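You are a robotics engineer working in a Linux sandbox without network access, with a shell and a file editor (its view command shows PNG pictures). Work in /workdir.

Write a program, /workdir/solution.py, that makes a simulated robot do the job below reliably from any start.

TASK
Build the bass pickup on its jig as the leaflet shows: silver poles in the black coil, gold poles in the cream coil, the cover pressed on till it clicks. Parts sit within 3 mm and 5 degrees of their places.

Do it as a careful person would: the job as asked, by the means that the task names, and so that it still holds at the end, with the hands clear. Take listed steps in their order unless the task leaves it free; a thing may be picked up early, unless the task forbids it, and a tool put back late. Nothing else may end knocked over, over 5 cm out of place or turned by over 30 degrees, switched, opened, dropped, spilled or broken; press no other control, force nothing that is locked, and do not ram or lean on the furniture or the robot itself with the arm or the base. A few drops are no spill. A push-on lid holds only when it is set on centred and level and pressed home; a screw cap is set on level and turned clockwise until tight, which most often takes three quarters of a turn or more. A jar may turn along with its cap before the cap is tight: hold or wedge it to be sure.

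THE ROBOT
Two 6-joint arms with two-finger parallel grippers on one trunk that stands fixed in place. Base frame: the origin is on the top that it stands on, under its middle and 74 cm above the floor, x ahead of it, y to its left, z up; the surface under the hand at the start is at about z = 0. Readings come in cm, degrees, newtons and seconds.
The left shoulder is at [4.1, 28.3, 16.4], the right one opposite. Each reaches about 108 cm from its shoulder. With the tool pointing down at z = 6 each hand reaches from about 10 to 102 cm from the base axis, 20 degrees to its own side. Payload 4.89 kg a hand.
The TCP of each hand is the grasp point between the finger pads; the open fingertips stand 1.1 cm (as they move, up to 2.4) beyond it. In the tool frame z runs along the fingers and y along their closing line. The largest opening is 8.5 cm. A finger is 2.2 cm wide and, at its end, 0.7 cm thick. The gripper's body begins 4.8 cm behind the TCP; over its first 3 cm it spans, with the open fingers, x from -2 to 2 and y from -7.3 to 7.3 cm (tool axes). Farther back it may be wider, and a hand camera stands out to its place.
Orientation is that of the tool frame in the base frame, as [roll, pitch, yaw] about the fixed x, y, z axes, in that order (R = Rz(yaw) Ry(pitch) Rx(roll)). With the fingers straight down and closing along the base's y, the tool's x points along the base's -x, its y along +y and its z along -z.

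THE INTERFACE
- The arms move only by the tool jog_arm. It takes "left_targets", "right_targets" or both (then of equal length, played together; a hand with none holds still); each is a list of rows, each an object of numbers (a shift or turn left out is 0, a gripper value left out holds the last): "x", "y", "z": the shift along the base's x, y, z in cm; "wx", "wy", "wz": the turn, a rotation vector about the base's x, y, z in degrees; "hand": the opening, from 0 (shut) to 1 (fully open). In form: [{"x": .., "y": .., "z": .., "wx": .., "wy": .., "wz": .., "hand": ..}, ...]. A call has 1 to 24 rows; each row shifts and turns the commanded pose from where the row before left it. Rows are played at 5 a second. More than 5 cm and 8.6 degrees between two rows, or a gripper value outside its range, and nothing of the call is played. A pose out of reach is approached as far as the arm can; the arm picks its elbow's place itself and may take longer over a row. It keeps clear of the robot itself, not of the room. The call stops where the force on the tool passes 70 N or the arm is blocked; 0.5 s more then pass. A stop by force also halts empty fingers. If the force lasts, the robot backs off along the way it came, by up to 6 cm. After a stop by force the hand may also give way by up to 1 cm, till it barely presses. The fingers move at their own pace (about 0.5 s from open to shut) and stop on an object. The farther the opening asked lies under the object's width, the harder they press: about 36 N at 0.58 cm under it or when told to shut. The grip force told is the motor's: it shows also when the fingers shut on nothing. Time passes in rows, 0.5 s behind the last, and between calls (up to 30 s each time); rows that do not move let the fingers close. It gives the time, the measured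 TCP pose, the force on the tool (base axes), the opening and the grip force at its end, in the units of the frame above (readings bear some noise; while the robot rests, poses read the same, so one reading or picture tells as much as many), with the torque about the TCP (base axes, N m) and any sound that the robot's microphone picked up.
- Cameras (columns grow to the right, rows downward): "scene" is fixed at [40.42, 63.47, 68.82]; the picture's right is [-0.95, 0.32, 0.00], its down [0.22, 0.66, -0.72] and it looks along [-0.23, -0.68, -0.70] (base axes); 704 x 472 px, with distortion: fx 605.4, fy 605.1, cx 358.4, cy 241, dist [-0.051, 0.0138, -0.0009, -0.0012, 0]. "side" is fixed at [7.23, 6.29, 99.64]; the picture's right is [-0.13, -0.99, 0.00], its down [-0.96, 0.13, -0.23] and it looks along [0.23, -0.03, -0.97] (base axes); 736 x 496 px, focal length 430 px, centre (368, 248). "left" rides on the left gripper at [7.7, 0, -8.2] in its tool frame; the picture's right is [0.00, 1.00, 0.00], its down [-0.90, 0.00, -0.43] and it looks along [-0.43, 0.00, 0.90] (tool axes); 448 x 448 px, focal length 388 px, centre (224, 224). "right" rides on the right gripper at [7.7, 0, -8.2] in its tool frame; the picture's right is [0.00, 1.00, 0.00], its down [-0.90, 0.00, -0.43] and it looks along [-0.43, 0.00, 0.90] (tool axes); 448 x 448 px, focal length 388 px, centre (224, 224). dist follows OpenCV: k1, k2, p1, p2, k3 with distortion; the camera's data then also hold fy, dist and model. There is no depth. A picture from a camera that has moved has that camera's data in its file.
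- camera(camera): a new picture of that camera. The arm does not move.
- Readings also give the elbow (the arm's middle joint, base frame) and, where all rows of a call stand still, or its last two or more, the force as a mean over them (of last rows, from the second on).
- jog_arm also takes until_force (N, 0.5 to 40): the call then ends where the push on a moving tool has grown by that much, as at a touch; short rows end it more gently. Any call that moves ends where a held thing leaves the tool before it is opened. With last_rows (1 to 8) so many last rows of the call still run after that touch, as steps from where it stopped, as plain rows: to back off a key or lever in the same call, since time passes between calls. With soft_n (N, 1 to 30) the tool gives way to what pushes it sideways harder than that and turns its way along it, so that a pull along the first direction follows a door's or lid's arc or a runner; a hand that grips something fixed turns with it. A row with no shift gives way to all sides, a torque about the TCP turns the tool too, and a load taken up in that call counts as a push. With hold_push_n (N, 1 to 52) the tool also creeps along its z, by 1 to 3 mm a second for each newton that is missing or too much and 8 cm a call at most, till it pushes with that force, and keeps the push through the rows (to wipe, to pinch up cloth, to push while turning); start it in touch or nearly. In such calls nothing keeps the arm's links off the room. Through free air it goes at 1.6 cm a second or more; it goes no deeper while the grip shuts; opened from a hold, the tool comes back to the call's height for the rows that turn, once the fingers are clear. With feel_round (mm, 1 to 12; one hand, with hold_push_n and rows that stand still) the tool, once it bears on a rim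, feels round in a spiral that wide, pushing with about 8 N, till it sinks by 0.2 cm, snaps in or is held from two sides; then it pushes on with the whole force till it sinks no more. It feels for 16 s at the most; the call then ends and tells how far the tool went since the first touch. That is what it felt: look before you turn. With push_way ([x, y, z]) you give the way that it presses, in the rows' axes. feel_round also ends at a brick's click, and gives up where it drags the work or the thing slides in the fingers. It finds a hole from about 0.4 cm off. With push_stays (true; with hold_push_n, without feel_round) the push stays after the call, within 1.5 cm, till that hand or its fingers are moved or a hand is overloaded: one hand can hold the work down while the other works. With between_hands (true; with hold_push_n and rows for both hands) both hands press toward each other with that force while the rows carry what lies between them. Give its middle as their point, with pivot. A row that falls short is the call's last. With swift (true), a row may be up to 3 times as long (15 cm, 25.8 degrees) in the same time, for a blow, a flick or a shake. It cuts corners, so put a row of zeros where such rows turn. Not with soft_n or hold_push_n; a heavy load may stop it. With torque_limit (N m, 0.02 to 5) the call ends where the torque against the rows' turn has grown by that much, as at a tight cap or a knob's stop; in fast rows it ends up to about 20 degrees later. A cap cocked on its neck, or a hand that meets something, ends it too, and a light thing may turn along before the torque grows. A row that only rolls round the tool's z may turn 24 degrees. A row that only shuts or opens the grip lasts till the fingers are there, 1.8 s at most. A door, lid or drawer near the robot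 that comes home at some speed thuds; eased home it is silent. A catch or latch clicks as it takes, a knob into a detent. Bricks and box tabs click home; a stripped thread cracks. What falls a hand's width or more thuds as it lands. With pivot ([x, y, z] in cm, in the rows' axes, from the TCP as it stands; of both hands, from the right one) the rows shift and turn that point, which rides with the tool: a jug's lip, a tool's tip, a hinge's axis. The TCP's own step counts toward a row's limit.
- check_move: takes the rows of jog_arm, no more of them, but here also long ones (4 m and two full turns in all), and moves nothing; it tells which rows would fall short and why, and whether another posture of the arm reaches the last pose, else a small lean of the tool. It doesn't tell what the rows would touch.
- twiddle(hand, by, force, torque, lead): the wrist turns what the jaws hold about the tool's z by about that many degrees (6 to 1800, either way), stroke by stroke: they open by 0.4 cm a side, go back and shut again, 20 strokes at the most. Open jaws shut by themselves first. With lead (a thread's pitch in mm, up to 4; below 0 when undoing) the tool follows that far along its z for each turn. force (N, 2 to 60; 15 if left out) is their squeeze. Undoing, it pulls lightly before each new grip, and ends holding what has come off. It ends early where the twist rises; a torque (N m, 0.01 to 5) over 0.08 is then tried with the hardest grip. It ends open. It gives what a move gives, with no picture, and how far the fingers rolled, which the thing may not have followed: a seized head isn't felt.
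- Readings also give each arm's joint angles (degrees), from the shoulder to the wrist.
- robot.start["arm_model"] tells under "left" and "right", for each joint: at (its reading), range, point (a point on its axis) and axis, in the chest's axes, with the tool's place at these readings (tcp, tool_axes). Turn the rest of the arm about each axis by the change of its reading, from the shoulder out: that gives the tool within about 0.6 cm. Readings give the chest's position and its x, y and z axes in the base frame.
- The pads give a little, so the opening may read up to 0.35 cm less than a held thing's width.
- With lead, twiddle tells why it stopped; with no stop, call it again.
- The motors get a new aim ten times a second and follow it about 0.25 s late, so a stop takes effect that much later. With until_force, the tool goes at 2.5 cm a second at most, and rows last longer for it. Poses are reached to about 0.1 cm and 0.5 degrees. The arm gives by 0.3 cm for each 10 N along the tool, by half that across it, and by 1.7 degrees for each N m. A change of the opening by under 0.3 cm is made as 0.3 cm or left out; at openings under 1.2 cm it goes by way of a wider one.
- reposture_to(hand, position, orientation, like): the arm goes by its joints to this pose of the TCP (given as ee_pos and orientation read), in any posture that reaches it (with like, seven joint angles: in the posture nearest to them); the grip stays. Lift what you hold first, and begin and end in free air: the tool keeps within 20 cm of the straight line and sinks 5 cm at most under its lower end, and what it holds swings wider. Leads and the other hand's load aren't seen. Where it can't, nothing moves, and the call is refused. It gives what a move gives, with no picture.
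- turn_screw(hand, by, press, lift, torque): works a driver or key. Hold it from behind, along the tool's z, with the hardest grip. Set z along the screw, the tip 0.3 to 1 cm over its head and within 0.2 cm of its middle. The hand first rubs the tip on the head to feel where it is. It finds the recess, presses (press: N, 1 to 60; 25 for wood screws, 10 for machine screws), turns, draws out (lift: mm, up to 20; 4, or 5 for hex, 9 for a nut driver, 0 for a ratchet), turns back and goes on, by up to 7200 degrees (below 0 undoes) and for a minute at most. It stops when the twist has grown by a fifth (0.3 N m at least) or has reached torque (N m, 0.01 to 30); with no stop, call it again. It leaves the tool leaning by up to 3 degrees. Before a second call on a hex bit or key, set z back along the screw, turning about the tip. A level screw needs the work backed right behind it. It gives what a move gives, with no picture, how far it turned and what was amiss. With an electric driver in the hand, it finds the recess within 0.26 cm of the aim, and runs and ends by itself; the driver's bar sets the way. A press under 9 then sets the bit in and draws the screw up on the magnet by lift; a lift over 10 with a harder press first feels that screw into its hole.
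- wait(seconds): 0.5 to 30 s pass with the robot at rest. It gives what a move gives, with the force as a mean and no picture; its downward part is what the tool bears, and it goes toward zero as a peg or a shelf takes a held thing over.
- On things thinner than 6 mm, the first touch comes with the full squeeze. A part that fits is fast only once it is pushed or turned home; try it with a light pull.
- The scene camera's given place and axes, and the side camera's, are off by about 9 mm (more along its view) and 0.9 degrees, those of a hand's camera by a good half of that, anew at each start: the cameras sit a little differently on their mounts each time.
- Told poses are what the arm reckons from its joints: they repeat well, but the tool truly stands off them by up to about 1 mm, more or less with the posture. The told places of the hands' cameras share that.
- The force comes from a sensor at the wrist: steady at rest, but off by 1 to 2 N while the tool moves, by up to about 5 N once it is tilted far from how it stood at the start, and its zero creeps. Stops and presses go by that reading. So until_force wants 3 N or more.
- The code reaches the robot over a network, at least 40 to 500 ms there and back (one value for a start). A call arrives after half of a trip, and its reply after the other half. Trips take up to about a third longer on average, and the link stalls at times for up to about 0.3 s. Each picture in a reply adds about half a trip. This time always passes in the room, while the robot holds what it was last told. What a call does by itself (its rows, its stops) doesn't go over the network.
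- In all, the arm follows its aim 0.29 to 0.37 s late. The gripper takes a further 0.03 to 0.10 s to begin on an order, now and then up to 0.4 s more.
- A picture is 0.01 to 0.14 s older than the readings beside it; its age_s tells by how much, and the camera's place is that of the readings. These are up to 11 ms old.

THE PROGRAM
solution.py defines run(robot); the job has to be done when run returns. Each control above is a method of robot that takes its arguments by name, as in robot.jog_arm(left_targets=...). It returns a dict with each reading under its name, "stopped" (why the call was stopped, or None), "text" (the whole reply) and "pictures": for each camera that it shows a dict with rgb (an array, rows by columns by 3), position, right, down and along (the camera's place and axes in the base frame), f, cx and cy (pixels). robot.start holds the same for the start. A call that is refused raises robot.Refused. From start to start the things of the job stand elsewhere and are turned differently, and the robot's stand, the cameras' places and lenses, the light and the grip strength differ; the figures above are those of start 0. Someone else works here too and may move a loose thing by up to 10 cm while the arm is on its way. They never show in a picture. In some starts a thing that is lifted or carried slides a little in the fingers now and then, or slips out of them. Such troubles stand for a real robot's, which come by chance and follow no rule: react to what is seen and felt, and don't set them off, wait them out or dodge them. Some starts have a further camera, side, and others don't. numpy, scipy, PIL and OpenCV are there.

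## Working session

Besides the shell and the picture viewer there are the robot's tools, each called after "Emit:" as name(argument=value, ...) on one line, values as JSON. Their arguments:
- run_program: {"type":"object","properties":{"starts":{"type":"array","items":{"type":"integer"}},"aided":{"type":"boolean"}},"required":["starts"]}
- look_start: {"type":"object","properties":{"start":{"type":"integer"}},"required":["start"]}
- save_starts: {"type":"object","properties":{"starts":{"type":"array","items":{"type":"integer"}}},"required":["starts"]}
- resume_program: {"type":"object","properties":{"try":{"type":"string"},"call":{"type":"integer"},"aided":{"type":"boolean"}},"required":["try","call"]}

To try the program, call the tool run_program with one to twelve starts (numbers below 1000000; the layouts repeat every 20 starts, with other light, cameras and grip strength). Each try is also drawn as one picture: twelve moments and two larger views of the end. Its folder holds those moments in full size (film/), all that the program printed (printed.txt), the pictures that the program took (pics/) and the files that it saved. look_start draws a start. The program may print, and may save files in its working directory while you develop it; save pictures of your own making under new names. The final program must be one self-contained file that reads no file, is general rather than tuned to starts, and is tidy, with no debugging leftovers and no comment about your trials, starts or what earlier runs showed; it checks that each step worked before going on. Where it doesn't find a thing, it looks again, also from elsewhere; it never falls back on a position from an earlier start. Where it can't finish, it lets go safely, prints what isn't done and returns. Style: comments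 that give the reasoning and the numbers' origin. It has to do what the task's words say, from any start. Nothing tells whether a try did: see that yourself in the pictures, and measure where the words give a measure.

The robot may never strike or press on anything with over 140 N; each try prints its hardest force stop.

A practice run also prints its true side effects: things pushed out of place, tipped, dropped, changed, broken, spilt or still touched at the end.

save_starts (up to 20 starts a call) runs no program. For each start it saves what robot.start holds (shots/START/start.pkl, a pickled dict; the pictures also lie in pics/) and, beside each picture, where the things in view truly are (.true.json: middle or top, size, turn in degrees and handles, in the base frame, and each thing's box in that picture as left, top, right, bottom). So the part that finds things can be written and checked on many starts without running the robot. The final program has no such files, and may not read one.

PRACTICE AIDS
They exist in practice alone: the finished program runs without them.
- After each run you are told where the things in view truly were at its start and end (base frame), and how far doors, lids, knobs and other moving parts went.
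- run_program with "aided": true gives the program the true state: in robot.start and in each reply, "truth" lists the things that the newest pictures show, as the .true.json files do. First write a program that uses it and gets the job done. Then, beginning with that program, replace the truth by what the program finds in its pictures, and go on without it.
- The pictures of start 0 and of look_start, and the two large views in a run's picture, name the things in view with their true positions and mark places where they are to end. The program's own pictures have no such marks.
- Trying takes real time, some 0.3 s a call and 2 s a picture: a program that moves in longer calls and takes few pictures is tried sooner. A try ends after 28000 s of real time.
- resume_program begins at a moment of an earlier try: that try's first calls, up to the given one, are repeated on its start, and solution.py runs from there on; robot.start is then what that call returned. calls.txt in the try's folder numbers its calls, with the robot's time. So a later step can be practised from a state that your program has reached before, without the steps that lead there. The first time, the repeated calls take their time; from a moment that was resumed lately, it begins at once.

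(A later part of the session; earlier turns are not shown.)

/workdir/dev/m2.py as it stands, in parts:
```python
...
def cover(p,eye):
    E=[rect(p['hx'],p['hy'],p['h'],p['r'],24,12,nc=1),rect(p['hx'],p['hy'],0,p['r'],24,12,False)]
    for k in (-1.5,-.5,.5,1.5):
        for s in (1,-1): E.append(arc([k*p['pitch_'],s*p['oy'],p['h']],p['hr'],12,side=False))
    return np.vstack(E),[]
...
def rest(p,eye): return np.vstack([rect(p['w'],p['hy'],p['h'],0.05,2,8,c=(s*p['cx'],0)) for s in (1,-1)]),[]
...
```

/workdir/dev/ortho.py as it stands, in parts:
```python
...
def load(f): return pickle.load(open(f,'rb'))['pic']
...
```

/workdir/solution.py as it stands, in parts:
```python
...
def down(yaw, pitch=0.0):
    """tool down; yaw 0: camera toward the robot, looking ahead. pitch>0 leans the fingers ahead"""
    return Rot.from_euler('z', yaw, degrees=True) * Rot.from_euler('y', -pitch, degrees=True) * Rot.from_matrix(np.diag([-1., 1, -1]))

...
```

```bash
cd /workdir; python3 - <<'E'
import pickle, numpy as np, glob
np.set_printoptions(suppress=True)
for f in sorted(glob.glob('runs/004_start5/*.pkl'))+sorted(glob.glob('runs/003_start5/jig*.pkl')):
    d=pickle.load(open(f,'rb')); p=d['pic']; R=d['R']
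    print(f.split('/')[-1], np.round(R.T@(p['position']-d['p']),3), np.round(R.T@p['along'],4), np.round(R.T@p['right'],4), p['age_s'])
# layout relative to the jig
import json
allp={}
for s in range(20):
    T={}
    for c in ('scene','side'):
        for x in json.load(open(f'shots/{s}/pics/000_{c}.true.json'))['things']: T[(x['name'],tuple(x['centre']))]=x
    for (n,c),x in T.items(): allp.setdefault(n,[]).append(c)
for n,v in allp.items(): v=np.array(v); print(n,len(v),v.min(0),v.max(0))
E
```

```text
grip0.pkl [ 7.614 -0.014 -8.108] [-0.4309  0.0011  0.9024] [ 0.0014  1.     -0.0006] 0.049
grip1.pkl [ 7.606 -0.002 -8.083] [-0.4309  0.0017  0.9024] [ 0.0014  1.     -0.0013] 0.029
grip2.pkl [ 7.642 -0.021 -8.081] [-0.431   0.0018  0.9023] [ 0.0014  1.     -0.0015] 0.053
grip3.pkl [ 7.64  -0.02  -8.091] [-0.431   0.0018  0.9023] [ 0.0014  0.9999 -0.0014] 0.053
own0.pkl [ 7.696  0.012 -8.113] [-0.4311 -0.0008  0.9023] [0.0004 1.     0.001 ] 0.027
own1.pkl [ 7.66   0.022 -8.1  ] [-0.4315  0.0007  0.9021] [ 0.0013  1.     -0.0003] 0.031
own2.pkl [ 7.66   0.003 -8.09 ] [-0.4305 -0.0002  0.9026] [0.0007 1.     0.0006] 0.054
own3.pkl [ 7.67  -0.037 -8.08 ] [-0.4304  0.0001  0.9026] [0.0017 1.     0.0006] 0.055
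jig0.pkl [ 7.626  0.021 -8.127] [-0.431   0.0013  0.9024] [ 0.0019  1.     -0.0005] 0.049
jig1.pkl [ 7.668  0.057 -8.073] [-0.4318  0.0002  0.902 ] [0.0006 1.     0.    ] 0.031
jig10.pkl [ 7.696 -0.043 -8.097] [-0.4308 -0.0009  0.9024] [0.0008 1.     0.0014] 0.041
jig11.pkl [ 7.658  0.004 -8.093] [-0.4304  0.0007  0.9027] [ 0.0008  1.     -0.0005] 0.051
jig2.pkl [ 7.721  0.012 -8.065] [-0.432   0.0007  0.9019] [ 0.0001  1.     -0.0008] 0.037
jig3.pkl [ 7.698  0.01  -8.068] [-0.4311  0.0025  0.9024] [ 0.0012  1.     -0.0022] 0.043
jig4.pkl [ 7.721  0.012 -8.07 ] [-0.4306  0.0003  0.9025] [-0.001   1.     -0.0007] 0.027
jig5.pkl [ 7.723  0.024 -8.07 ] [-0.4306  0.002   0.9026] [ 0.0005  1.     -0.002 ] 0.043
jig6.pkl [ 7.675  0.026 -8.081] [-0.4315  0.0004  0.9021] [ 0.0005  1.     -0.0003] 0.03
jig7.pkl [ 7.697  0.001 -8.085] [-0.4316 -0.0008  0.9021] [0.0002 1.     0.0008] 0.047
jig8.pkl [ 7.705 -0.052 -8.093] [-0.4305  0.0004  0.9026] [0.001  1.     0.0002] 0.053
jig9.pkl [ 7.694 -0.021 -8.067] [-0.4306 -0.0005  0.9025] [0.0013 0.9999 0.0011] 0.037
base plate 20 [9.9 4.9 0.8] [43.4 30.8  2.2]
bar magnet 20 [19.6 11.8  1.3] [41.9 29.4  1.3]
black coil 20 [ 2.  -1.6  0.7] [44.7 34.2  0.7]
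silver pole piece 79 [  3.6 -33.8   1.1] [48.2 23.7  1.1]
cream coil 20 [ 12.1 -15.4   0.7] [44.1 26.6  0.7]
gold pole piece 79 [ -4.6 -33.3   1.1] [48.9 20.4  1.1]
bass cover 20 [  0.5 -33.4   1.1] [43.3  9.5  1.1]
leaflet 21 [ 52.1 -75.   13.3] [62.8 13.9 13.3]
magnet rest 13 [23.5 11.8  0.5] [41.9 28.7  0.5]
knurled nut 4 [30.3 36.5  1.8] [35.3 41.5  1.8]
switch tip 10 [29.3 36.5  1.6] [39.3 46.5  1.6]
pole rack 6 [ 18.3 -19.5   0.7] [28.3 -9.5  0.7]
plate rest 3 [26.8 14.5  0.7] [34.4 20.2  0.7]
control knob 3 [42.8 55.3  1. ] [47.8 55.3  1. ]
```

```bash
cd /workdir
mkdir -p src; cat > src/a_head.py <<'E'
"""Builds the bass pickup on its jig: plate, magnet, two coils, eight poles, cover.

Everything is found with the two hand cameras. Each part has a small edge model that is fitted to
the pictures: on the bench before it is gripped, in the fingers just over its seat, and once more
after it is let go. Lengths are in cm, angles in degrees, poses are 4 x 4 matrices.
"""
import itertools

import cv2
import numpy as np
from scipy import fft, ndimage
from scipy.spatial.transform import Rotation

UP = np.array([0.0, 0.0, 1.0])
SIGNS = (1, -1)


# ---------------------------------------------------------------- poses

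def pose(x=0.0, y=0.0, z=0.0, yaw=0.0, pitch=0.0, roll=0.0):
    T = np.eye(4)
    T[:3, :3] = Rotation.from_euler("ZYX", [yaw, pitch, roll], degrees=True).as_matrix()
    T[:3, 3] = x, y, z
    return T


def nudge(step):
    """The pose made of a shift and a rotation vector (radians)."""
    T = np.eye(4)
    T[:3, :3] = Rotation.from_rotvec(step[3:]).as_matrix()
    T[:3, 3] = step[:3]
    return T


def step_of(T):
    return np.r_[T[:3, 3], Rotation.from_matrix(T[:3, :3]).as_rotvec()]


def inv(T):
    return np.linalg.inv(T)


def carry(T, points):
    return np.asarray(points) @ T[:3, :3].T + T[:3, 3]


def raised(T, dz):
    return pose(z=dz) @ T


def yaw_of(T):
    return np.degrees(np.arctan2(T[1, 0], T[0, 0]))


def tilt_of(T):
    return np.degrees(np.arccos(np.clip(T[2, 2], -1, 1)))


def wrap(angle, period=360.0):
    return (angle + period / 2) % period - period / 2


def apart(A, B):
    """Distance of two poses in the plane of the bench."""
    return np.linalg.norm(A[:2, 3] - B[:2, 3])


E
cat > src/b_shapes.py <<'E'
# ---------------------------------------------------------------- the things' shapes
# An edge is sampled as rows of 12 numbers: a point, the edge's direction there, and the normals
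# of the two faces that meet in it. It can be seen where one of these faces looks at the camera.

def line(a, b, face1, face2, spacing=0.25):
    a, b = np.array(a, float), np.array(b, float)
    length = np.linalg.norm(b - a)
    n = max(1, round(length / spacing))
    points = a + (np.arange(n)[:, None] + 0.5) / n * (b - a)
    return np.c_[points, np.tile(np.r_[(b - a) / length, face1, face2], (n, 1))]


def arc(centre, radius, n, start=0, end=360, top=True, wall=True):
    """A level arc: the rim of a top face, of an outer wall, or of both."""
    angle = np.radians(start + (end - start) * (np.arange(n) + 0.5) / n)
    out = np.c_[np.cos(angle), np.sin(angle), np.zeros(n)]
    up = np.tile(UP, (n, 1))
    return np.c_[centre + radius * out, np.cross(up, out), up if top else out, out if wall else up]


def outline(half_x, half_y, z, corner, at=(0, 0), top=True, spacing=0.25):
    """A level rectangle with round corners: a top's rim, or (top=False) the foot of the walls."""
    x, y = at
    edges = []
    for s in SIGNS:
        a, b = half_x - corner, half_y - corner
        edges.append(line([x - a, y + s * half_y, z], [x + a, y + s * half_y, z],
                          UP if top else [0, s, 0], [0, s, 0], spacing))
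        edges.append(line([x + s * half_x, y - b, z], [x + s * half_x, y + b, z],
                          UP if top else [s, 0, 0], [s, 0, 0], spacing))
    if corner > 0.5:
        for k, (sx, sy) in enumerate([(1, 1), (-1, 1), (-1, -1), (1, -1)]):
            edges.append(arc([x + sx * a, y + sy * b, z], corner, 6, 90 * k, 90 * k + 90, top))
    return np.vstack(edges)


def box(half_x, half_y, z0, z1, at=(0, 0)):
    return np.array([[at[0] - half_x, at[1] - half_y, z0], [at[0] + half_x, at[1] + half_y, z1]])


def grid(xs, ys, z):
    return np.array([[x, y, z] for x in xs for y in ys], float)


class Shape:
    """A thing's edges, round posts (x, y, z0, z1, radius), solid boxes and colour spots.

    Its origin is the middle of its underside and x is its long way. `top` is the height of the
    face whose rim is searched for.
    """

    def __init__(self, top, edges, boxes, posts=(), spots=None):
        self.top, self.edges, self.boxes = top, np.vstack(edges), boxes
        self.posts, self.spots = posts, spots

    def edges_from(self, eye):
        """The fixed edges and the posts' outlines, which depend on where the eye is."""
        edges = [self.edges]
        for x, y, z0, z1, radius in self.posts:
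            toward = np.array([eye[0] - x, eye[1] - y, 0.0])
            distance = np.linalg.norm(toward) + 1e-9
            toward /= distance
            k = min(radius / distance, 1.0)
            for s in SIGNS:
                p = [x, y, 0] + radius * (k * toward + s * np.sqrt(1 - k * k) * np.cross(UP, toward))
                edges.append(line(p + z0 * UP, p + z1 * UP, toward, toward, 0.15))
        return np.vstack(edges)


# All sizes below were measured by fitting these models to close views from all round (+-0.02 cm).
HOLES_X = (-2.85, -0.95, 0.95, 2.85)  # pole holes along a coil
ROW_Y = 1.2                           # the coils' axes beside the plate's
JIG_TOP, JIG_PIN_TOP = 2.3, 3.25
PLATE_TOP, RAIL_TOP, PLATE_PIN_TOP = 0.15, 0.75, 1.45
CORNERS = list(itertools.product(SIGNS, SIGNS))

JIG = Shape(
    0.9,
    [outline(7.5, 3.8, 0.88, 0.3), outline(7.5, 3.8, 0.03, 0.3, top=False),
     outline(6.39, 1.99, JIG_TOP, 0.2)]
    + [arc([6.6 * s, 2.9 * t, 0.98], 0.34, 12, wall=False) for s, t in CORNERS],
    [box(7.5, 3.8, 0, 0.9), box(6.4, 2.0, 0, JIG_TOP)]
    + [box(0.2, 0.2, JIG_TOP, JIG_PIN_TOP, (5.7 * s, 0)) for s in SIGNS],
    posts=[(5.7 * s, 0, JIG_TOP + 0.1, JIG_PIN_TOP - 0.2, 0.21) for s in SIGNS],
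    spots=grid((-4, -2, 0, 2, 4), (-1, 1), JIG_TOP))

PLATE = Shape(
    PLATE_TOP,
    [line([-4.75, 2.75 * s, PLATE_TOP], [4.75, 2.75 * s, PLATE_TOP], UP, UP) for s in SIGNS]
    + [line([5.05 * s, 0.95 * t, PLATE_TOP], [5.05 * s, 2.45 * t, PLATE_TOP], UP, UP, 0.2) for s, t in CORNERS]
    + [line([5.2 * s, 0.78 * t, PLATE_TOP], [6.05 * s, 0.64 * t, PLATE_TOP], UP, UP, 0.2) for s, t in CORNERS]
    + [line([6.3 * s, -0.35, PLATE_TOP], [6.3 * s, 0.35, PLATE_TOP], UP, UP, 0.15) for s in SIGNS]
    + [arc([5.7 * s, 0, PLATE_TOP], 0.23, 12, wall=False) for s in SIGNS]
    + [outline(3.6, 0.17, RAIL_TOP - 0.01, 0.05, (0, 2.08 * s), spacing=0.35) for s in SIGNS],
    [box(5.05, 2.75, 0, PLATE_TOP), box(6.3, 0.75, 0, PLATE_TOP)]
    + [box(3.6, 0.17, 0, RAIL_TOP, (0, 2.08 * s)) for s in SIGNS]
    + [box(0.16, 0.16, 0, PLATE_PIN_TOP, (4.0 * s, ROW_Y * t)) for s, t in CORNERS],
    posts=[(4.0 * s, ROW_Y * t, 0.3, PLATE_PIN_TOP - 0.2, 0.17) for s, t in CORNERS],
    spots=grid((-4.6, -2.7, -1, 0, 1, 2.7, 4.6), (-0.3, 0.3), PLATE_TOP))

MAGNET = Shape(
    0.6,
    [outline(3.18, 0.58, 0.58, 0.1, spacing=0.15), outline(3.18, 0.58, 0.02, 0.1, top=False)],
    [box(3.2, 0.6, 0, 0.6)],
    spots=grid(np.linspace(-2.7, 2.7, 9), (-0.25, 0.25), 0.6))

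COIL = Shape(
    1.3,
    [outline(4.6, 1.15, 1.3, 0.92), outline(4.6, 1.15, 0, 0.92, top=False, spacing=0.5)]
    + [arc([x, 0, 1.3], 0.48, 16, wall=False) for x in HOLES_X]
    + [arc([4.0 * s, 0, 1.3], 0.19, 8, wall=False) for s in SIGNS],
    [box(3.9, 1.13, 0, 1.3), box(4.35, 0.8, 0, 1.3), box(4.58, 0.3, 0, 1.3)],
    spots=grid((-3.6, -1.9, 0, 1.9, 3.6), (-0.65, 0.65), 1.3))

POLE = Shape(
    2.2,
    [arc([0, 0, 2.17], 0.45, 24, wall=False), arc([0, 0, 0.04], 0.465, 20, top=False)],
    [box(0.42, 0.42, 0, 2.2)],
    posts=[(0, 0, 0.15, 2.05, 0.47)],
    spots=grid((-0.18, 0, 0.18), (-0.18, 0, 0.18), 2.2))

COVER = Shape(
    2.15,
    [outline(4.9, 2.67, 2.13, 0.36), outline(4.92, 2.69, 0, 0.36, top=False, spacing=0.5)]
    + [arc([x, ROW_Y * s, 2.15], 0.525, 12, wall=False) for x in HOLES_X for s in SIGNS],
    [box(4.92, 2.69, 0, 2.15)],
    spots=grid((-4, -1.9, 0, 1.9, 4), (-2.1, 0, 2.1), 2.15))

# Things that only have to be kept clear of: the poles' empty rack and the plate's wooden rest.
RACK = Shape(
    1.3,
    [outline(6.7, 3.6, 1.28, 0.2)]
    + [arc([x, 2.1 * s, 1.3], 0.51, 12, wall=False) for x in (-5.1, -1.7, 1.7, 5.1) for s in SIGNS],
    [box(6.7, 3.6, 0, 1.3)],
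    spots=grid((-3.4, 0, 3.4), (-2.1, 0, 2.1), 1.3))

PLATE_REST = Shape(
    1.35,
    [outline(0.3, 1.8, 1.35, 0.05, (3.0 * s, 0), spacing=0.2) for s in SIGNS],
    [box(0.3, 1.8, 0, 1.4, (3.0 * s, 0)) for s in SIGNS] + [box(3.0, 0.8, 0, 0.3)],
    spots=grid((-3, 3), (-1.2, -0.6, 0, 0.6, 1.2), 1.35))


def tip_reach(gap):
    """How far the fingertips stand beyond the TCP: they swing on 5.7 cm links.

    Fitted to touches on the bench; gives the stated 1.1 cm when open and 2.4 cm when shut.
    """
    return np.sqrt(5.71 ** 2 - (gap / 2 - 0.55) ** 2) - 3.25


def finger_boxes(gap):
    """Pads, finger backs and links in the tool frame, as the hand camera shows them."""
    g, tip = gap / 2, tip_reach(gap)
    sections = [(1.15, 0.0, 0.8, 0.0, 4.0), (1.15, 0.0, 1.5, 1.0, 4.0), (2.0, -0.3, 3.3, 3.3, 9.0)]
    return [box(half_x, (outer - inner) / 2, tip - back, tip - front, (0, s * (g + (outer + inner) / 2)))
            for half_x, inner, outer, front, back in sections for s in SIGNS]


def corners_of(solid):
    return np.array(list(itertools.product(*solid.T)))


def hidden(points, eye, solids):
    """Which points a box hides from the eye. `solids` lists (pose, boxes)."""
    result = np.zeros(len(points), bool)
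    for T, boxes in solids:
        back = inv(T)
        start = carry(back, points)
        ray = carry(back, eye) - start + 1e-9
        for low, high in boxes:
            # Shrunk a little, so that a box doesn't hide its own edges.
            t0, t1 = (low + 0.06 - start) / ray, (high - 0.06 - start) / ray
            enter, leave = np.minimum(t0, t1).max(1), np.maximum(t0, t1).min(1)
            result |= (enter < leave) & (leave > 0) & (enter < 1)
    return result


def distance_to(points, solids):
    """The least distance from any of the points to any box; below 0 inside one."""
    least = np.inf
    for T, boxes in solids:
        local = carry(inv(T), points)
        for low, high in boxes:
            out = np.maximum(low - local, local - high)
            least = min(least, (np.linalg.norm(np.maximum(out, 0), axis=1) + np.minimum(out.max(1), 0)).min())
    return least


E
cat > src/c_vision.py <<'E'
# ---------------------------------------------------------------- pictures and model fitting

class Lens:
    """What is learnt about one hand camera: how it truly sits on its mount, and its colour cast."""

    def __init__(self):
        self.mount = np.eye(4)
        self.balance = np.ones(3)


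class View:
    """One hand camera picture, with the tool's pose and the fingers' opening at that moment."""

    def __init__(self, picture, lens, tool, gap):
        axes = np.c_[picture["right"], picture["down"], picture["along"]]
        self.told = np.eye(4)
        self.told[:3, :3] = Rotation.from_matrix(axes).as_matrix()
        self.told[:3, 3] = picture["position"]
        self.lens, self.tool, self.gap = lens, tool, gap
        self.focal = picture["f"]
        self.centre = np.array([picture["cx"], picture["cy"]]) - 0.5  # pixel middles are whole numbers
        self.image = cv2.GaussianBlur(np.asarray(picture["rgb"], np.float32), (0, 0), 0.7)
        self.size = np.array(self.image.shape[1::-1])
        # Most of a picture is plain, so its median step over 1 px is the grain; an edge must top it.
        grain = np.median(np.linalg.norm(np.diff(self.image, axis=1), axis=2))
        self.faint = max(2.5, 2.0 * grain)

    @property
    def camera(self):
        return self.told @ self.lens.mount

    @property
    def fingers(self):
        return self.tool, finger_boxes(self.gap)

    def project(self, points):
        local = carry(inv(self.camera), points)
        return local[..., :2] / np.maximum(local[..., 2:], 1.0) * self.focal + self.centre

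    def inside(self, pixels, margin=3):
        return ((pixels > margin) & (pixels < self.size - 1 - margin)).all(-1)

    def sample(self, pixels, image=None):
        pixels = pixels.astype(np.float32)
        return cv2.remap(self.image if image is None else image, pixels[..., 0], pixels[..., 1],
                         cv2.INTER_CUBIC, borderMode=cv2.BORDER_REPLICATE)

    def shows(self, points, solids=()):
        return self.inside(self.project(points)) & ~hidden(points, self.camera[:3, 3], [self.fingers, *solids])

    def clear_of_fingers(self):
        mask = np.ones(self.image.shape[:2], np.float32)
        for solid in finger_boxes(self.gap):
            pixels = self.project(carry(self.tool, corners_of(solid)))
            cv2.fillConvexPoly(mask, cv2.convexHull(pixels.round().astype(np.int32)), 0)
        return cv2.erode(mask, np.ones((9, 9)))


def find_edges(view, shape, T, solids, reach):
    """Looks for the picture's edge within `reach` pixels across each visible edge of the model.

    Returns the model points, their normals in the picture, how far off the edge lies along the
    normal, and whether there was one.
    """
    camera = view.camera
    eye = carry(inv(T), camera[:3, 3])
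    edges = shape.edges_from(eye)
    sight = eye - edges[:, :3]
    sight /= np.linalg.norm(sight, axis=1, keepdims=True)
    facing = np.maximum((sight * edges[:, 6:9]).sum(1), (sight * edges[:, 9:]).sum(1)) > 0.15
    edges = edges[facing]
    edges = edges[view.shows(carry(T, edges[:, :3]), [(T, shape.boxes), *solids])]
    if not len(edges):
        return edges[:, :3], np.zeros((0, 2)), np.zeros(0), np.zeros(0, bool)
    pixels = view.project(carry(T, edges[:, :3]))
    along = view.project(carry(T, edges[:, :3] + 0.01 * edges[:, 3:6])) - pixels
    along /= np.linalg.norm(along, axis=1, keepdims=True) + 1e-12
    normal = along[:, ::-1] * [-1, 1]

    offsets = np.arange(-reach - 1, reach + 1.25, 0.5)
    across = pixels[:, None] + offsets[:, None] * normal[:, None]
    profile = sum(view.sample(across + k * along[:, None]) for k in (-1, 0, 1)) / 3
    strength = np.linalg.norm(profile[:, 2:] - profile[:, :-2], axis=2)
    before, middle, after = strength[:, :-2], strength[:, 1:-1], strength[:, 2:]
    offsets = offsets[2:-2]
    # Capped, so that a strong foreign edge doesn't outvote a clear one in the right place.
    worth = np.where((middle >= before) & (middle > after) & (middle > view.faint),
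                     np.minimum(middle / (4 * view.faint), 1), 0)
    rows = np.arange(len(edges))

    expected, spread = np.zeros(len(edges)), 0.6 * reach
    if reach > 3:
        # Far from home, all points first vote for one common shift in the picture.
        votes = ndimage.gaussian_filter1d(worth, 1.5 + reach / 8, axis=1)
        steps = np.arange(-reach, reach + 0.5, 1.0)
        shifts = grid(steps, steps, 0)[:, :2]
        shifts = shifts[np.linalg.norm(shifts, axis=1) <= reach]
        columns = np.round((shifts @ normal.T + reach) * 2).astype(int)
        expected, spread = normal @ shifts[votes[rows, columns].sum(1).argmax()], 1.5 + reach / 4
    worth = worth * np.exp(-0.5 * ((offsets - expected[:, None]) / spread) ** 2)
    best = worth.argmax(1)
    a, b, c = before[rows, best], middle[rows, best], after[rows, best]
    off = offsets[best] + 0.25 * (a - c) / np.minimum(a - 2 * b + c, -1e-6)
    return edges[:, :3], normal, off, worth[rows, best] > 0.02


# Leeway of a fit about its first guess (cm along, then radians about the thing's x, y, z).
FLAT = np.array([2.0, 2.0, 0.002, 1e-4, 1e-4, 0.2])    # lying flat at a known height
LEVEL = np.array([2.0, 2.0, 1.0, 1e-4, 1e-4, 0.2])     # level, at any height
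FREE = np.array([2.0, 2.0, 2.0, 0.5, 0.5, 0.3])
MOUNT_LEEWAY = np.array([1.0, 1.0, 1.0, 0.02, 0.02, 0.02])  # twice the stated 5 mm and 0.5 degrees


def fit(shape, guess, views, leeway, solids=(), reach=10, lens=None):
    """Moves the model until its edges lie on the pictures'; with `lens`, finds its mount as well.

    Returns the pose and the share of the visible edges that are then found within a pixel.
    """
    T = guess
    stiffness = 1 / np.r_[leeway, MOUNT_LEEWAY if lens else []] ** 2
    for span in [r for r in (24, 16, 10, 6, 4) if r <= reach] + [3, 2, 2]:
        slopes, misses = [], []
        for view in views:
            points, normal, off, found = find_edges(view, shape, T, solids, span)
            points, normal = points[found], normal[found]
            relative = inv(view.camera) @ T
            local = carry(relative, points)
            # How far the edge moves along its normal (px) for each cm that the point moves.
            slope = np.c_[normal, -(normal * local[:, :2]).sum(1) / local[:, 2]] * view.focal / local[:, 2:]
            own = slope @ relative[:3, :3]
            slopes.append(np.c_[own, np.cross(points, own), -slope, -np.cross(local, slope)])
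            misses.append(off[found])
        slopes, misses = np.vstack(slopes)[:, :len(stiffness)], np.concatenate(misses)
        if len(misses) < 8:
            return guess, 0.0
        strayed = np.r_[step_of(inv(guess) @ T), step_of(lens.mount) if lens else []]
        step = np.zeros(len(stiffness))
        for scale in (2 * span, span, span / 2, span / 4, span / 4, span / 4):
            # Cauchy weights shed wrong edges. Neighbours share their error, hence the low 0.3.
            weight = 0.3 / (1 + ((misses - slopes @ step) / scale) ** 2)
            step = np.linalg.solve(slopes.T @ (slopes * weight[:, None]) + np.diag(stiffness),
                                   slopes.T @ (weight * misses) - stiffness * strayed)
        T = T @ nudge(step[:6])
        if lens:
            lens.mount = lens.mount @ nudge(step[6:])
    return T, agreement(shape, T, views, solids)


def agreement(shape, T, views, solids=()):
    hits = []
    for view in views:
        _, _, off, found = find_edges(view, shape, T, solids, 2)
        hits.append(found & (abs(off) < 1.0))
    hits = np.concatenate(hits)
    # A few stray points at a picture's border prove nothing.
    return hits.sum() / max(len(hits), 0.3 * len(shape.edges))


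def colour_at(points, views, solids=()):
    """The median colour of those of the points that the views show, with the cast taken out."""
    colours = [view.sample(view.project(points)[None])[0][view.shows(points, solids)] * view.lens.balance
               for view in views]
    colours = np.vstack(colours)
    return np.median(colours, axis=0) if len(colours) else np.full(3, np.nan)


E
cat > src/d_search.py <<'E'
# ---------------------------------------------------------------- searching the bench

CELL = 0.1  # cm per pixel of a map; about what a survey picture resolves


def bench_map(views, height, area, tint=None):
    """The views, redrawn as seen from straight above on the plane at this height.

    Returns the edges (a complex number per cell: clearness, and twice the direction) and the
    `tint` of the colours. Where views overlap, the steepest counts most.
    """
    x0, x1, y0, y1 = area
    xs, ys = np.meshgrid(np.arange(x0, x1, CELL), np.arange(y0, y1, CELL), indexing="ij")
    cells = np.dstack([xs, ys, np.full(xs.shape, height)])
    edges, tints, total = np.zeros(xs.shape, complex), np.zeros(xs.shape), np.full(xs.shape, 1e-9)
    for view in views:
        pixels = view.project(cells)
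        sight = view.camera[:3, 3] - cells
        distance = np.linalg.norm(sight, axis=2)
        weight = view.inside(pixels) * (view.sample(pixels, view.clear_of_fingers()) > 0.9)
        weight = weight * (sight[..., 2] / distance) ** 6 * (30 / distance) ** 2
        image = view.sample(pixels)
        slope = cv2.Sobel(image, cv2.CV_32F, 0, 1) / 8 + 1j * cv2.Sobel(image, cv2.CV_32F, 1, 0) / 8
        doubled = (slope ** 2).sum(2)
        edges += weight * doubled / (abs(doubled) + (1.5 * view.faint) ** 2)
        if tint:
            tints += weight * tint(image * view.lens.balance)
        total += weight
    return edges / total, tints / total


def proposals(shape, views, area, count, height=0.0, tint=None):
    """The best places for the shape's top in the area, as (score, pose), best first.

    Its rim is matched against the map's edges at every turn; with `tint`, its face should also
    have more of that tint than the ground round it.
    """
    level = height + shape.top
    edges, tints = bench_map(views, level, area, tint)
    rim = shape.edges[(abs(shape.edges[:, 2] - shape.top) < 0.1) & (shape.edges[:, 8] > 0.9)]
    length = np.linalg.norm(rim[:, :2], axis=1).max()
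    size = [fft.next_fast_len(n + int((length + 1) / CELL)) for n in edges.shape]
    blur = 0.6 + length / 8  # covers the 2 degrees by which the nearest turn can be off
    spectrum = fft.fft2(ndimage.gaussian_filter(edges, blur).astype(np.complex64), size)
    tint_spectrum = fft.fft2(ndimage.gaussian_filter(tints, 2.0).astype(np.float32), size)
    outer = rim[np.linalg.norm(rim[:, 9:11], axis=1) > 0.5] if tint and shape is not PLATE else rim

    def match(spectrum, points, values):
        kernel = np.zeros(size, np.complex64)
        np.add.at(kernel, tuple(np.round(points[:, :2] / CELL).astype(int).T), values)
        return fft.ifft2(spectrum * fft.fft2(kernel).conj()).real[:edges.shape[0], :edges.shape[1]]

    best, best_yaw = np.full(edges.shape, -np.inf), np.zeros(edges.shape)
    for yaw in [0] if shape is POLE else range(0, 180, 4):
        turn = pose(yaw=yaw)
        along = carry(turn, rim[:, 3:6])
        score = blur * match(spectrum, carry(turn, rim[:, :3]), -(along[:, 0] + 1j * along[:, 1]) ** 2 / len(rim))
        best_yaw[score > best] = yaw
        best = np.maximum(best, score)
    peaks = np.argwhere(best == ndimage.maximum_filter(best, int(1.0 / CELL)))
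    peaks = sorted(map(tuple, peaks), key=lambda at: -best[at])[:count]
    return [(best[i, j], pose(area[0] + i * CELL, area[2] + j * CELL, height, best_yaw[i, j])) for i, j in peaks]


E
cat > src/e_hand.py <<'E'
# ---------------------------------------------------------------- the arms

FULL_GAP = 8.5
FINGERS_DOWN = np.diag([-1.0, 1.0, -1.0, 1.0])  # at yaw 0 the camera is on the robot's side
CAMERA_AT, CAMERA_ALONG = np.array([7.7, 0.0, -8.1]), np.array([-0.43, 0.0, 0.90])


def tool_pose(position, yaw, lean=0.0):
    """Fingers down; a positive lean swings them away from the camera, which then looks flatter."""
    return pose(*position, yaw, -lean) @ FINGERS_DOWN


def viewpoint(target, distance, yaw, lean):
    """The tool's pose from which the camera looks at the target. A lean of -25 looks straight down."""
    turn = tool_pose([0, 0, 0], yaw, lean)
    return tool_pose(np.asarray(target) - carry(turn, CAMERA_AT + distance * CAMERA_ALONG), yaw, lean)


class Hand:
    """One arm with its gripper and camera."""

    def __init__(self, robot, side):
        self.robot, self.side = robot, side
        self.outward = 1 if side == "left" else -1
        self.lens = Lens()
        self.read(robot.start)
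        self.aim = self.tool  # the commanded pose, which rows start from

    def read(self, reply):
        self.reply = reply
        roll, pitch, yaw = reply[self.side + "_orientation"]
        self.tool = pose(*reply[self.side + "_ee_pos"], yaw, pitch, roll)
        self.gap = reply[self.side + "_finger_gap"]
        self.force = np.array(reply[self.side + "_force"])

    def yaw(self, tool):
        """The tool's yaw, counted so that the wrist stays within its range.

        The last joint spans +-175 degrees about the arm's heading, and both arms head inward.
        """
        heading = np.degrees(np.arctan2(tool[1, 3] - 42 * self.outward, tool[0, 3] - 6))
        return heading + wrap(yaw_of(tool @ FINGERS_DOWN) - heading)

    def rows(self, path, step=4.0, turn=8.0):
        """Rows from the commanded pose through the path's poses; yaw and lean change evenly."""
        rows, last = [], self.aim
        for goal in path:
            start, yaws = last, np.array([self.yaw(last), self.yaw(goal)])
            leans = [step_of(pose(yaw=-yaw) @ T @ FINGERS_DOWN)[3:] for T, yaw in zip((start, goal), yaws)]
            swing = abs(yaws[1] - yaws[0]) + np.degrees(np.linalg.norm(leans[1] - leans[0]))
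            n = int(max(np.linalg.norm(goal[:3, 3] - start[:3, 3]) / step, swing / turn)) + 1
            for k in range(1, n + 1):
                mix = np.array([1 - k / n, k / n])
                T = pose(*mix @ [start[:3, 3], goal[:3, 3]], mix @ yaws)
                T = T @ nudge(np.r_[0, 0, 0, mix @ leans]) @ FINGERS_DOWN
                change = np.r_[T[:3, 3] - last[:3, 3], np.degrees(step_of(T @ inv(last))[3:])]
                rows.append((dict(zip(("x", "y", "z", "wx", "wy", "wz"), change.tolist())), T))
                last = T
        return rows

    def jog(self, rows, **options):
        """Plays (row, pose) pairs. Returns why the arm stopped early, or None."""
        for first in range(0, len(rows), 24):
            batch = rows[first:first + 24]
            self.read(self.robot.jog_arm(**{self.side + "_targets": [row for row, _ in batch]}, **options))
            self.aim = batch[-1][1]
            if self.reply["stopped"] or np.linalg.norm(self.aim[:3, 3] - self.tool[:3, 3]) > 1.5:
                self.aim = self.tool
                return self.reply["stopped"] or "fell short"
        return None

    def move(self, *path, step=4.0, **options):
        return self.jog(self.rows(path, step), **options)

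    def can_follow(self, path):
        rows = [row for row, _ in self.rows(path, step=30.0, turn=60.0)]
        return "every row is in reach" in self.robot.check_move(**{self.side + "_targets": rows})["text"]

    def set_gap(self, gap):
        return self.jog([({"hand": float(np.clip(gap / FULL_GAP, 0, 1))}, self.aim)])

    def look(self):
        # A still row first: a picture is up to 0.14 s older than the pose that comes with it.
        self.jog([({}, self.aim)])
        return View(self.robot.camera(camera=self.side)["pictures"][self.side], self.lens, self.tool, self.gap)


E
cat > dev/exp5.py <<'E'
import pickle
def run(robot):
    hands = [Hand(robot, 'left'), Hand(robot, 'right')]
    log = []
    def shot(h, tag):
        h.jog([({}, h.aim)])
        r = robot.camera(camera=h.side)
        log.append(dict(tag=tag, side=h.side, pic=r['pictures'][h.side], tool=h.tool, gap=h.gap, truth=r.get('truth')))
        return View(log[-1]['pic'], h.lens, h.tool, h.gap)
    def go(h, *path):
        s = h.move(*path)
        if s: print(h.side, 'stop', s, path[-1][:3, 3].round(1), h.tool[:3, 3].round(1))
    for h in hands:
        go(h, raised(h.tool, 3), tool_pose([34, 38 * h.outward, 27], 0))
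    for h in hands:
        o = h.outward
        for x, y in [(38, 27), (20, 27), (20, 9), (38, 9)]:
            go(h, viewpoint([x, y * o, 0], 32, 0, -22)); shot(h, 'survey')
        go(h, viewpoint([25, 3, 0], 30, 0, -22)); v = shot(h, 'first')
        cands = [fit(JIG, T, [v], LEVEL) for s, T in proposals(JIG, [v], (10, 40, -12, 18), 3)]
        jig, q = max(cands, key=lambda c: c[1])
        print(jig[:3, 3], yaw_of(jig), q)
        t = carry(jig, [0, 0, 2])
        for yaw, lean in [(90, 15), (0, -15), (-90, 15), (-90, -25), (-175, 0)]:
            go(h, viewpoint(t, 19.5, yaw * o, lean)); shot(h, 'calib')
        go(h, tool_pose([22, 10 * o, 20], -175 * o, 0))
        go(h, viewpoint([6, 15 * o, 0], 32, -170 * o, -5)); shot(h, 'survey')
        go(h, tool_pose([24, 15 * o, 24], -170 * o, 0), tool_pose([34, 38 * o, 27], 0))
    pickle.dump(log, open('log.pkl', 'wb'))
E
cat > dev/build.sh <<'E'
#!/bin/bash
cd /workdir; cat src/*.py "$@" > solution.py; cat src/*.py > dev/sol.py; python3 -m py_compile solution.py
E
chmod +x dev/build.sh; dev/build.sh dev/exp5.py; cd dev; cat > t1.py <<'E'
from sol import *
import pickle,time
def old(f,lens):
    d=pickle.load(open(f,'rb')); T=np.eye(4); T[:3,:3]=d['R']; T[:3,3]=d['p']; return View(d['pic'],lens,T,8.5)
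lens=Lens(); R='/workdir/runs/003_start5/'
v=old(R+'jig11.pkl',lens); t=time.time()
for s,T in proposals(JIG,[v],(10,40,-12,18),3):
    F,q=fit(JIG,T,[v],LEVEL); print(s,T[:3,3],yaw_of(T),F[:3,3],q,time.time()-t)
T=pose(25,3,0,90)
vs=[old(R+f'jig{k}.pkl',lens) for k in (0,2,5,8,9)]
F,q=fit(JIG,T,vs,LEVEL,reach=24,lens=lens); print(F[:3,3],q,step_of(lens.mount).round(4),time.time()-t,[v.faint for v in vs])
E
python3 t1.py
```

```text
0.9958413807272589 [24.8  3.   0. ] 88.0 [25.16936905  2.947506   -0.74112347] 0.9880952380952381 0.12934660911560059
0.6767390525750461 [24.7  0.7  0. ] 88.0 [25.15129226 -0.53680227 -0.71707741] 0.6214285714285714 0.14676785469055176
0.5375392095025766 [19.4  3.2  0. ] 88.0 [19.18003608  3.43907969  1.09833802] 0.4340659340659341 0.16280412673950195
[2.48905257e+01 3.05403165e+00 1.46863492e-02] 0.9497206703910615 [-5.870e-02  1.066e-01 -8.259e-01  2.500e-03  5.900e-03 -4.000e-04] 0.3764650821685791 [2.5, 2.5, 2.5, 2.5, 2.5]
```

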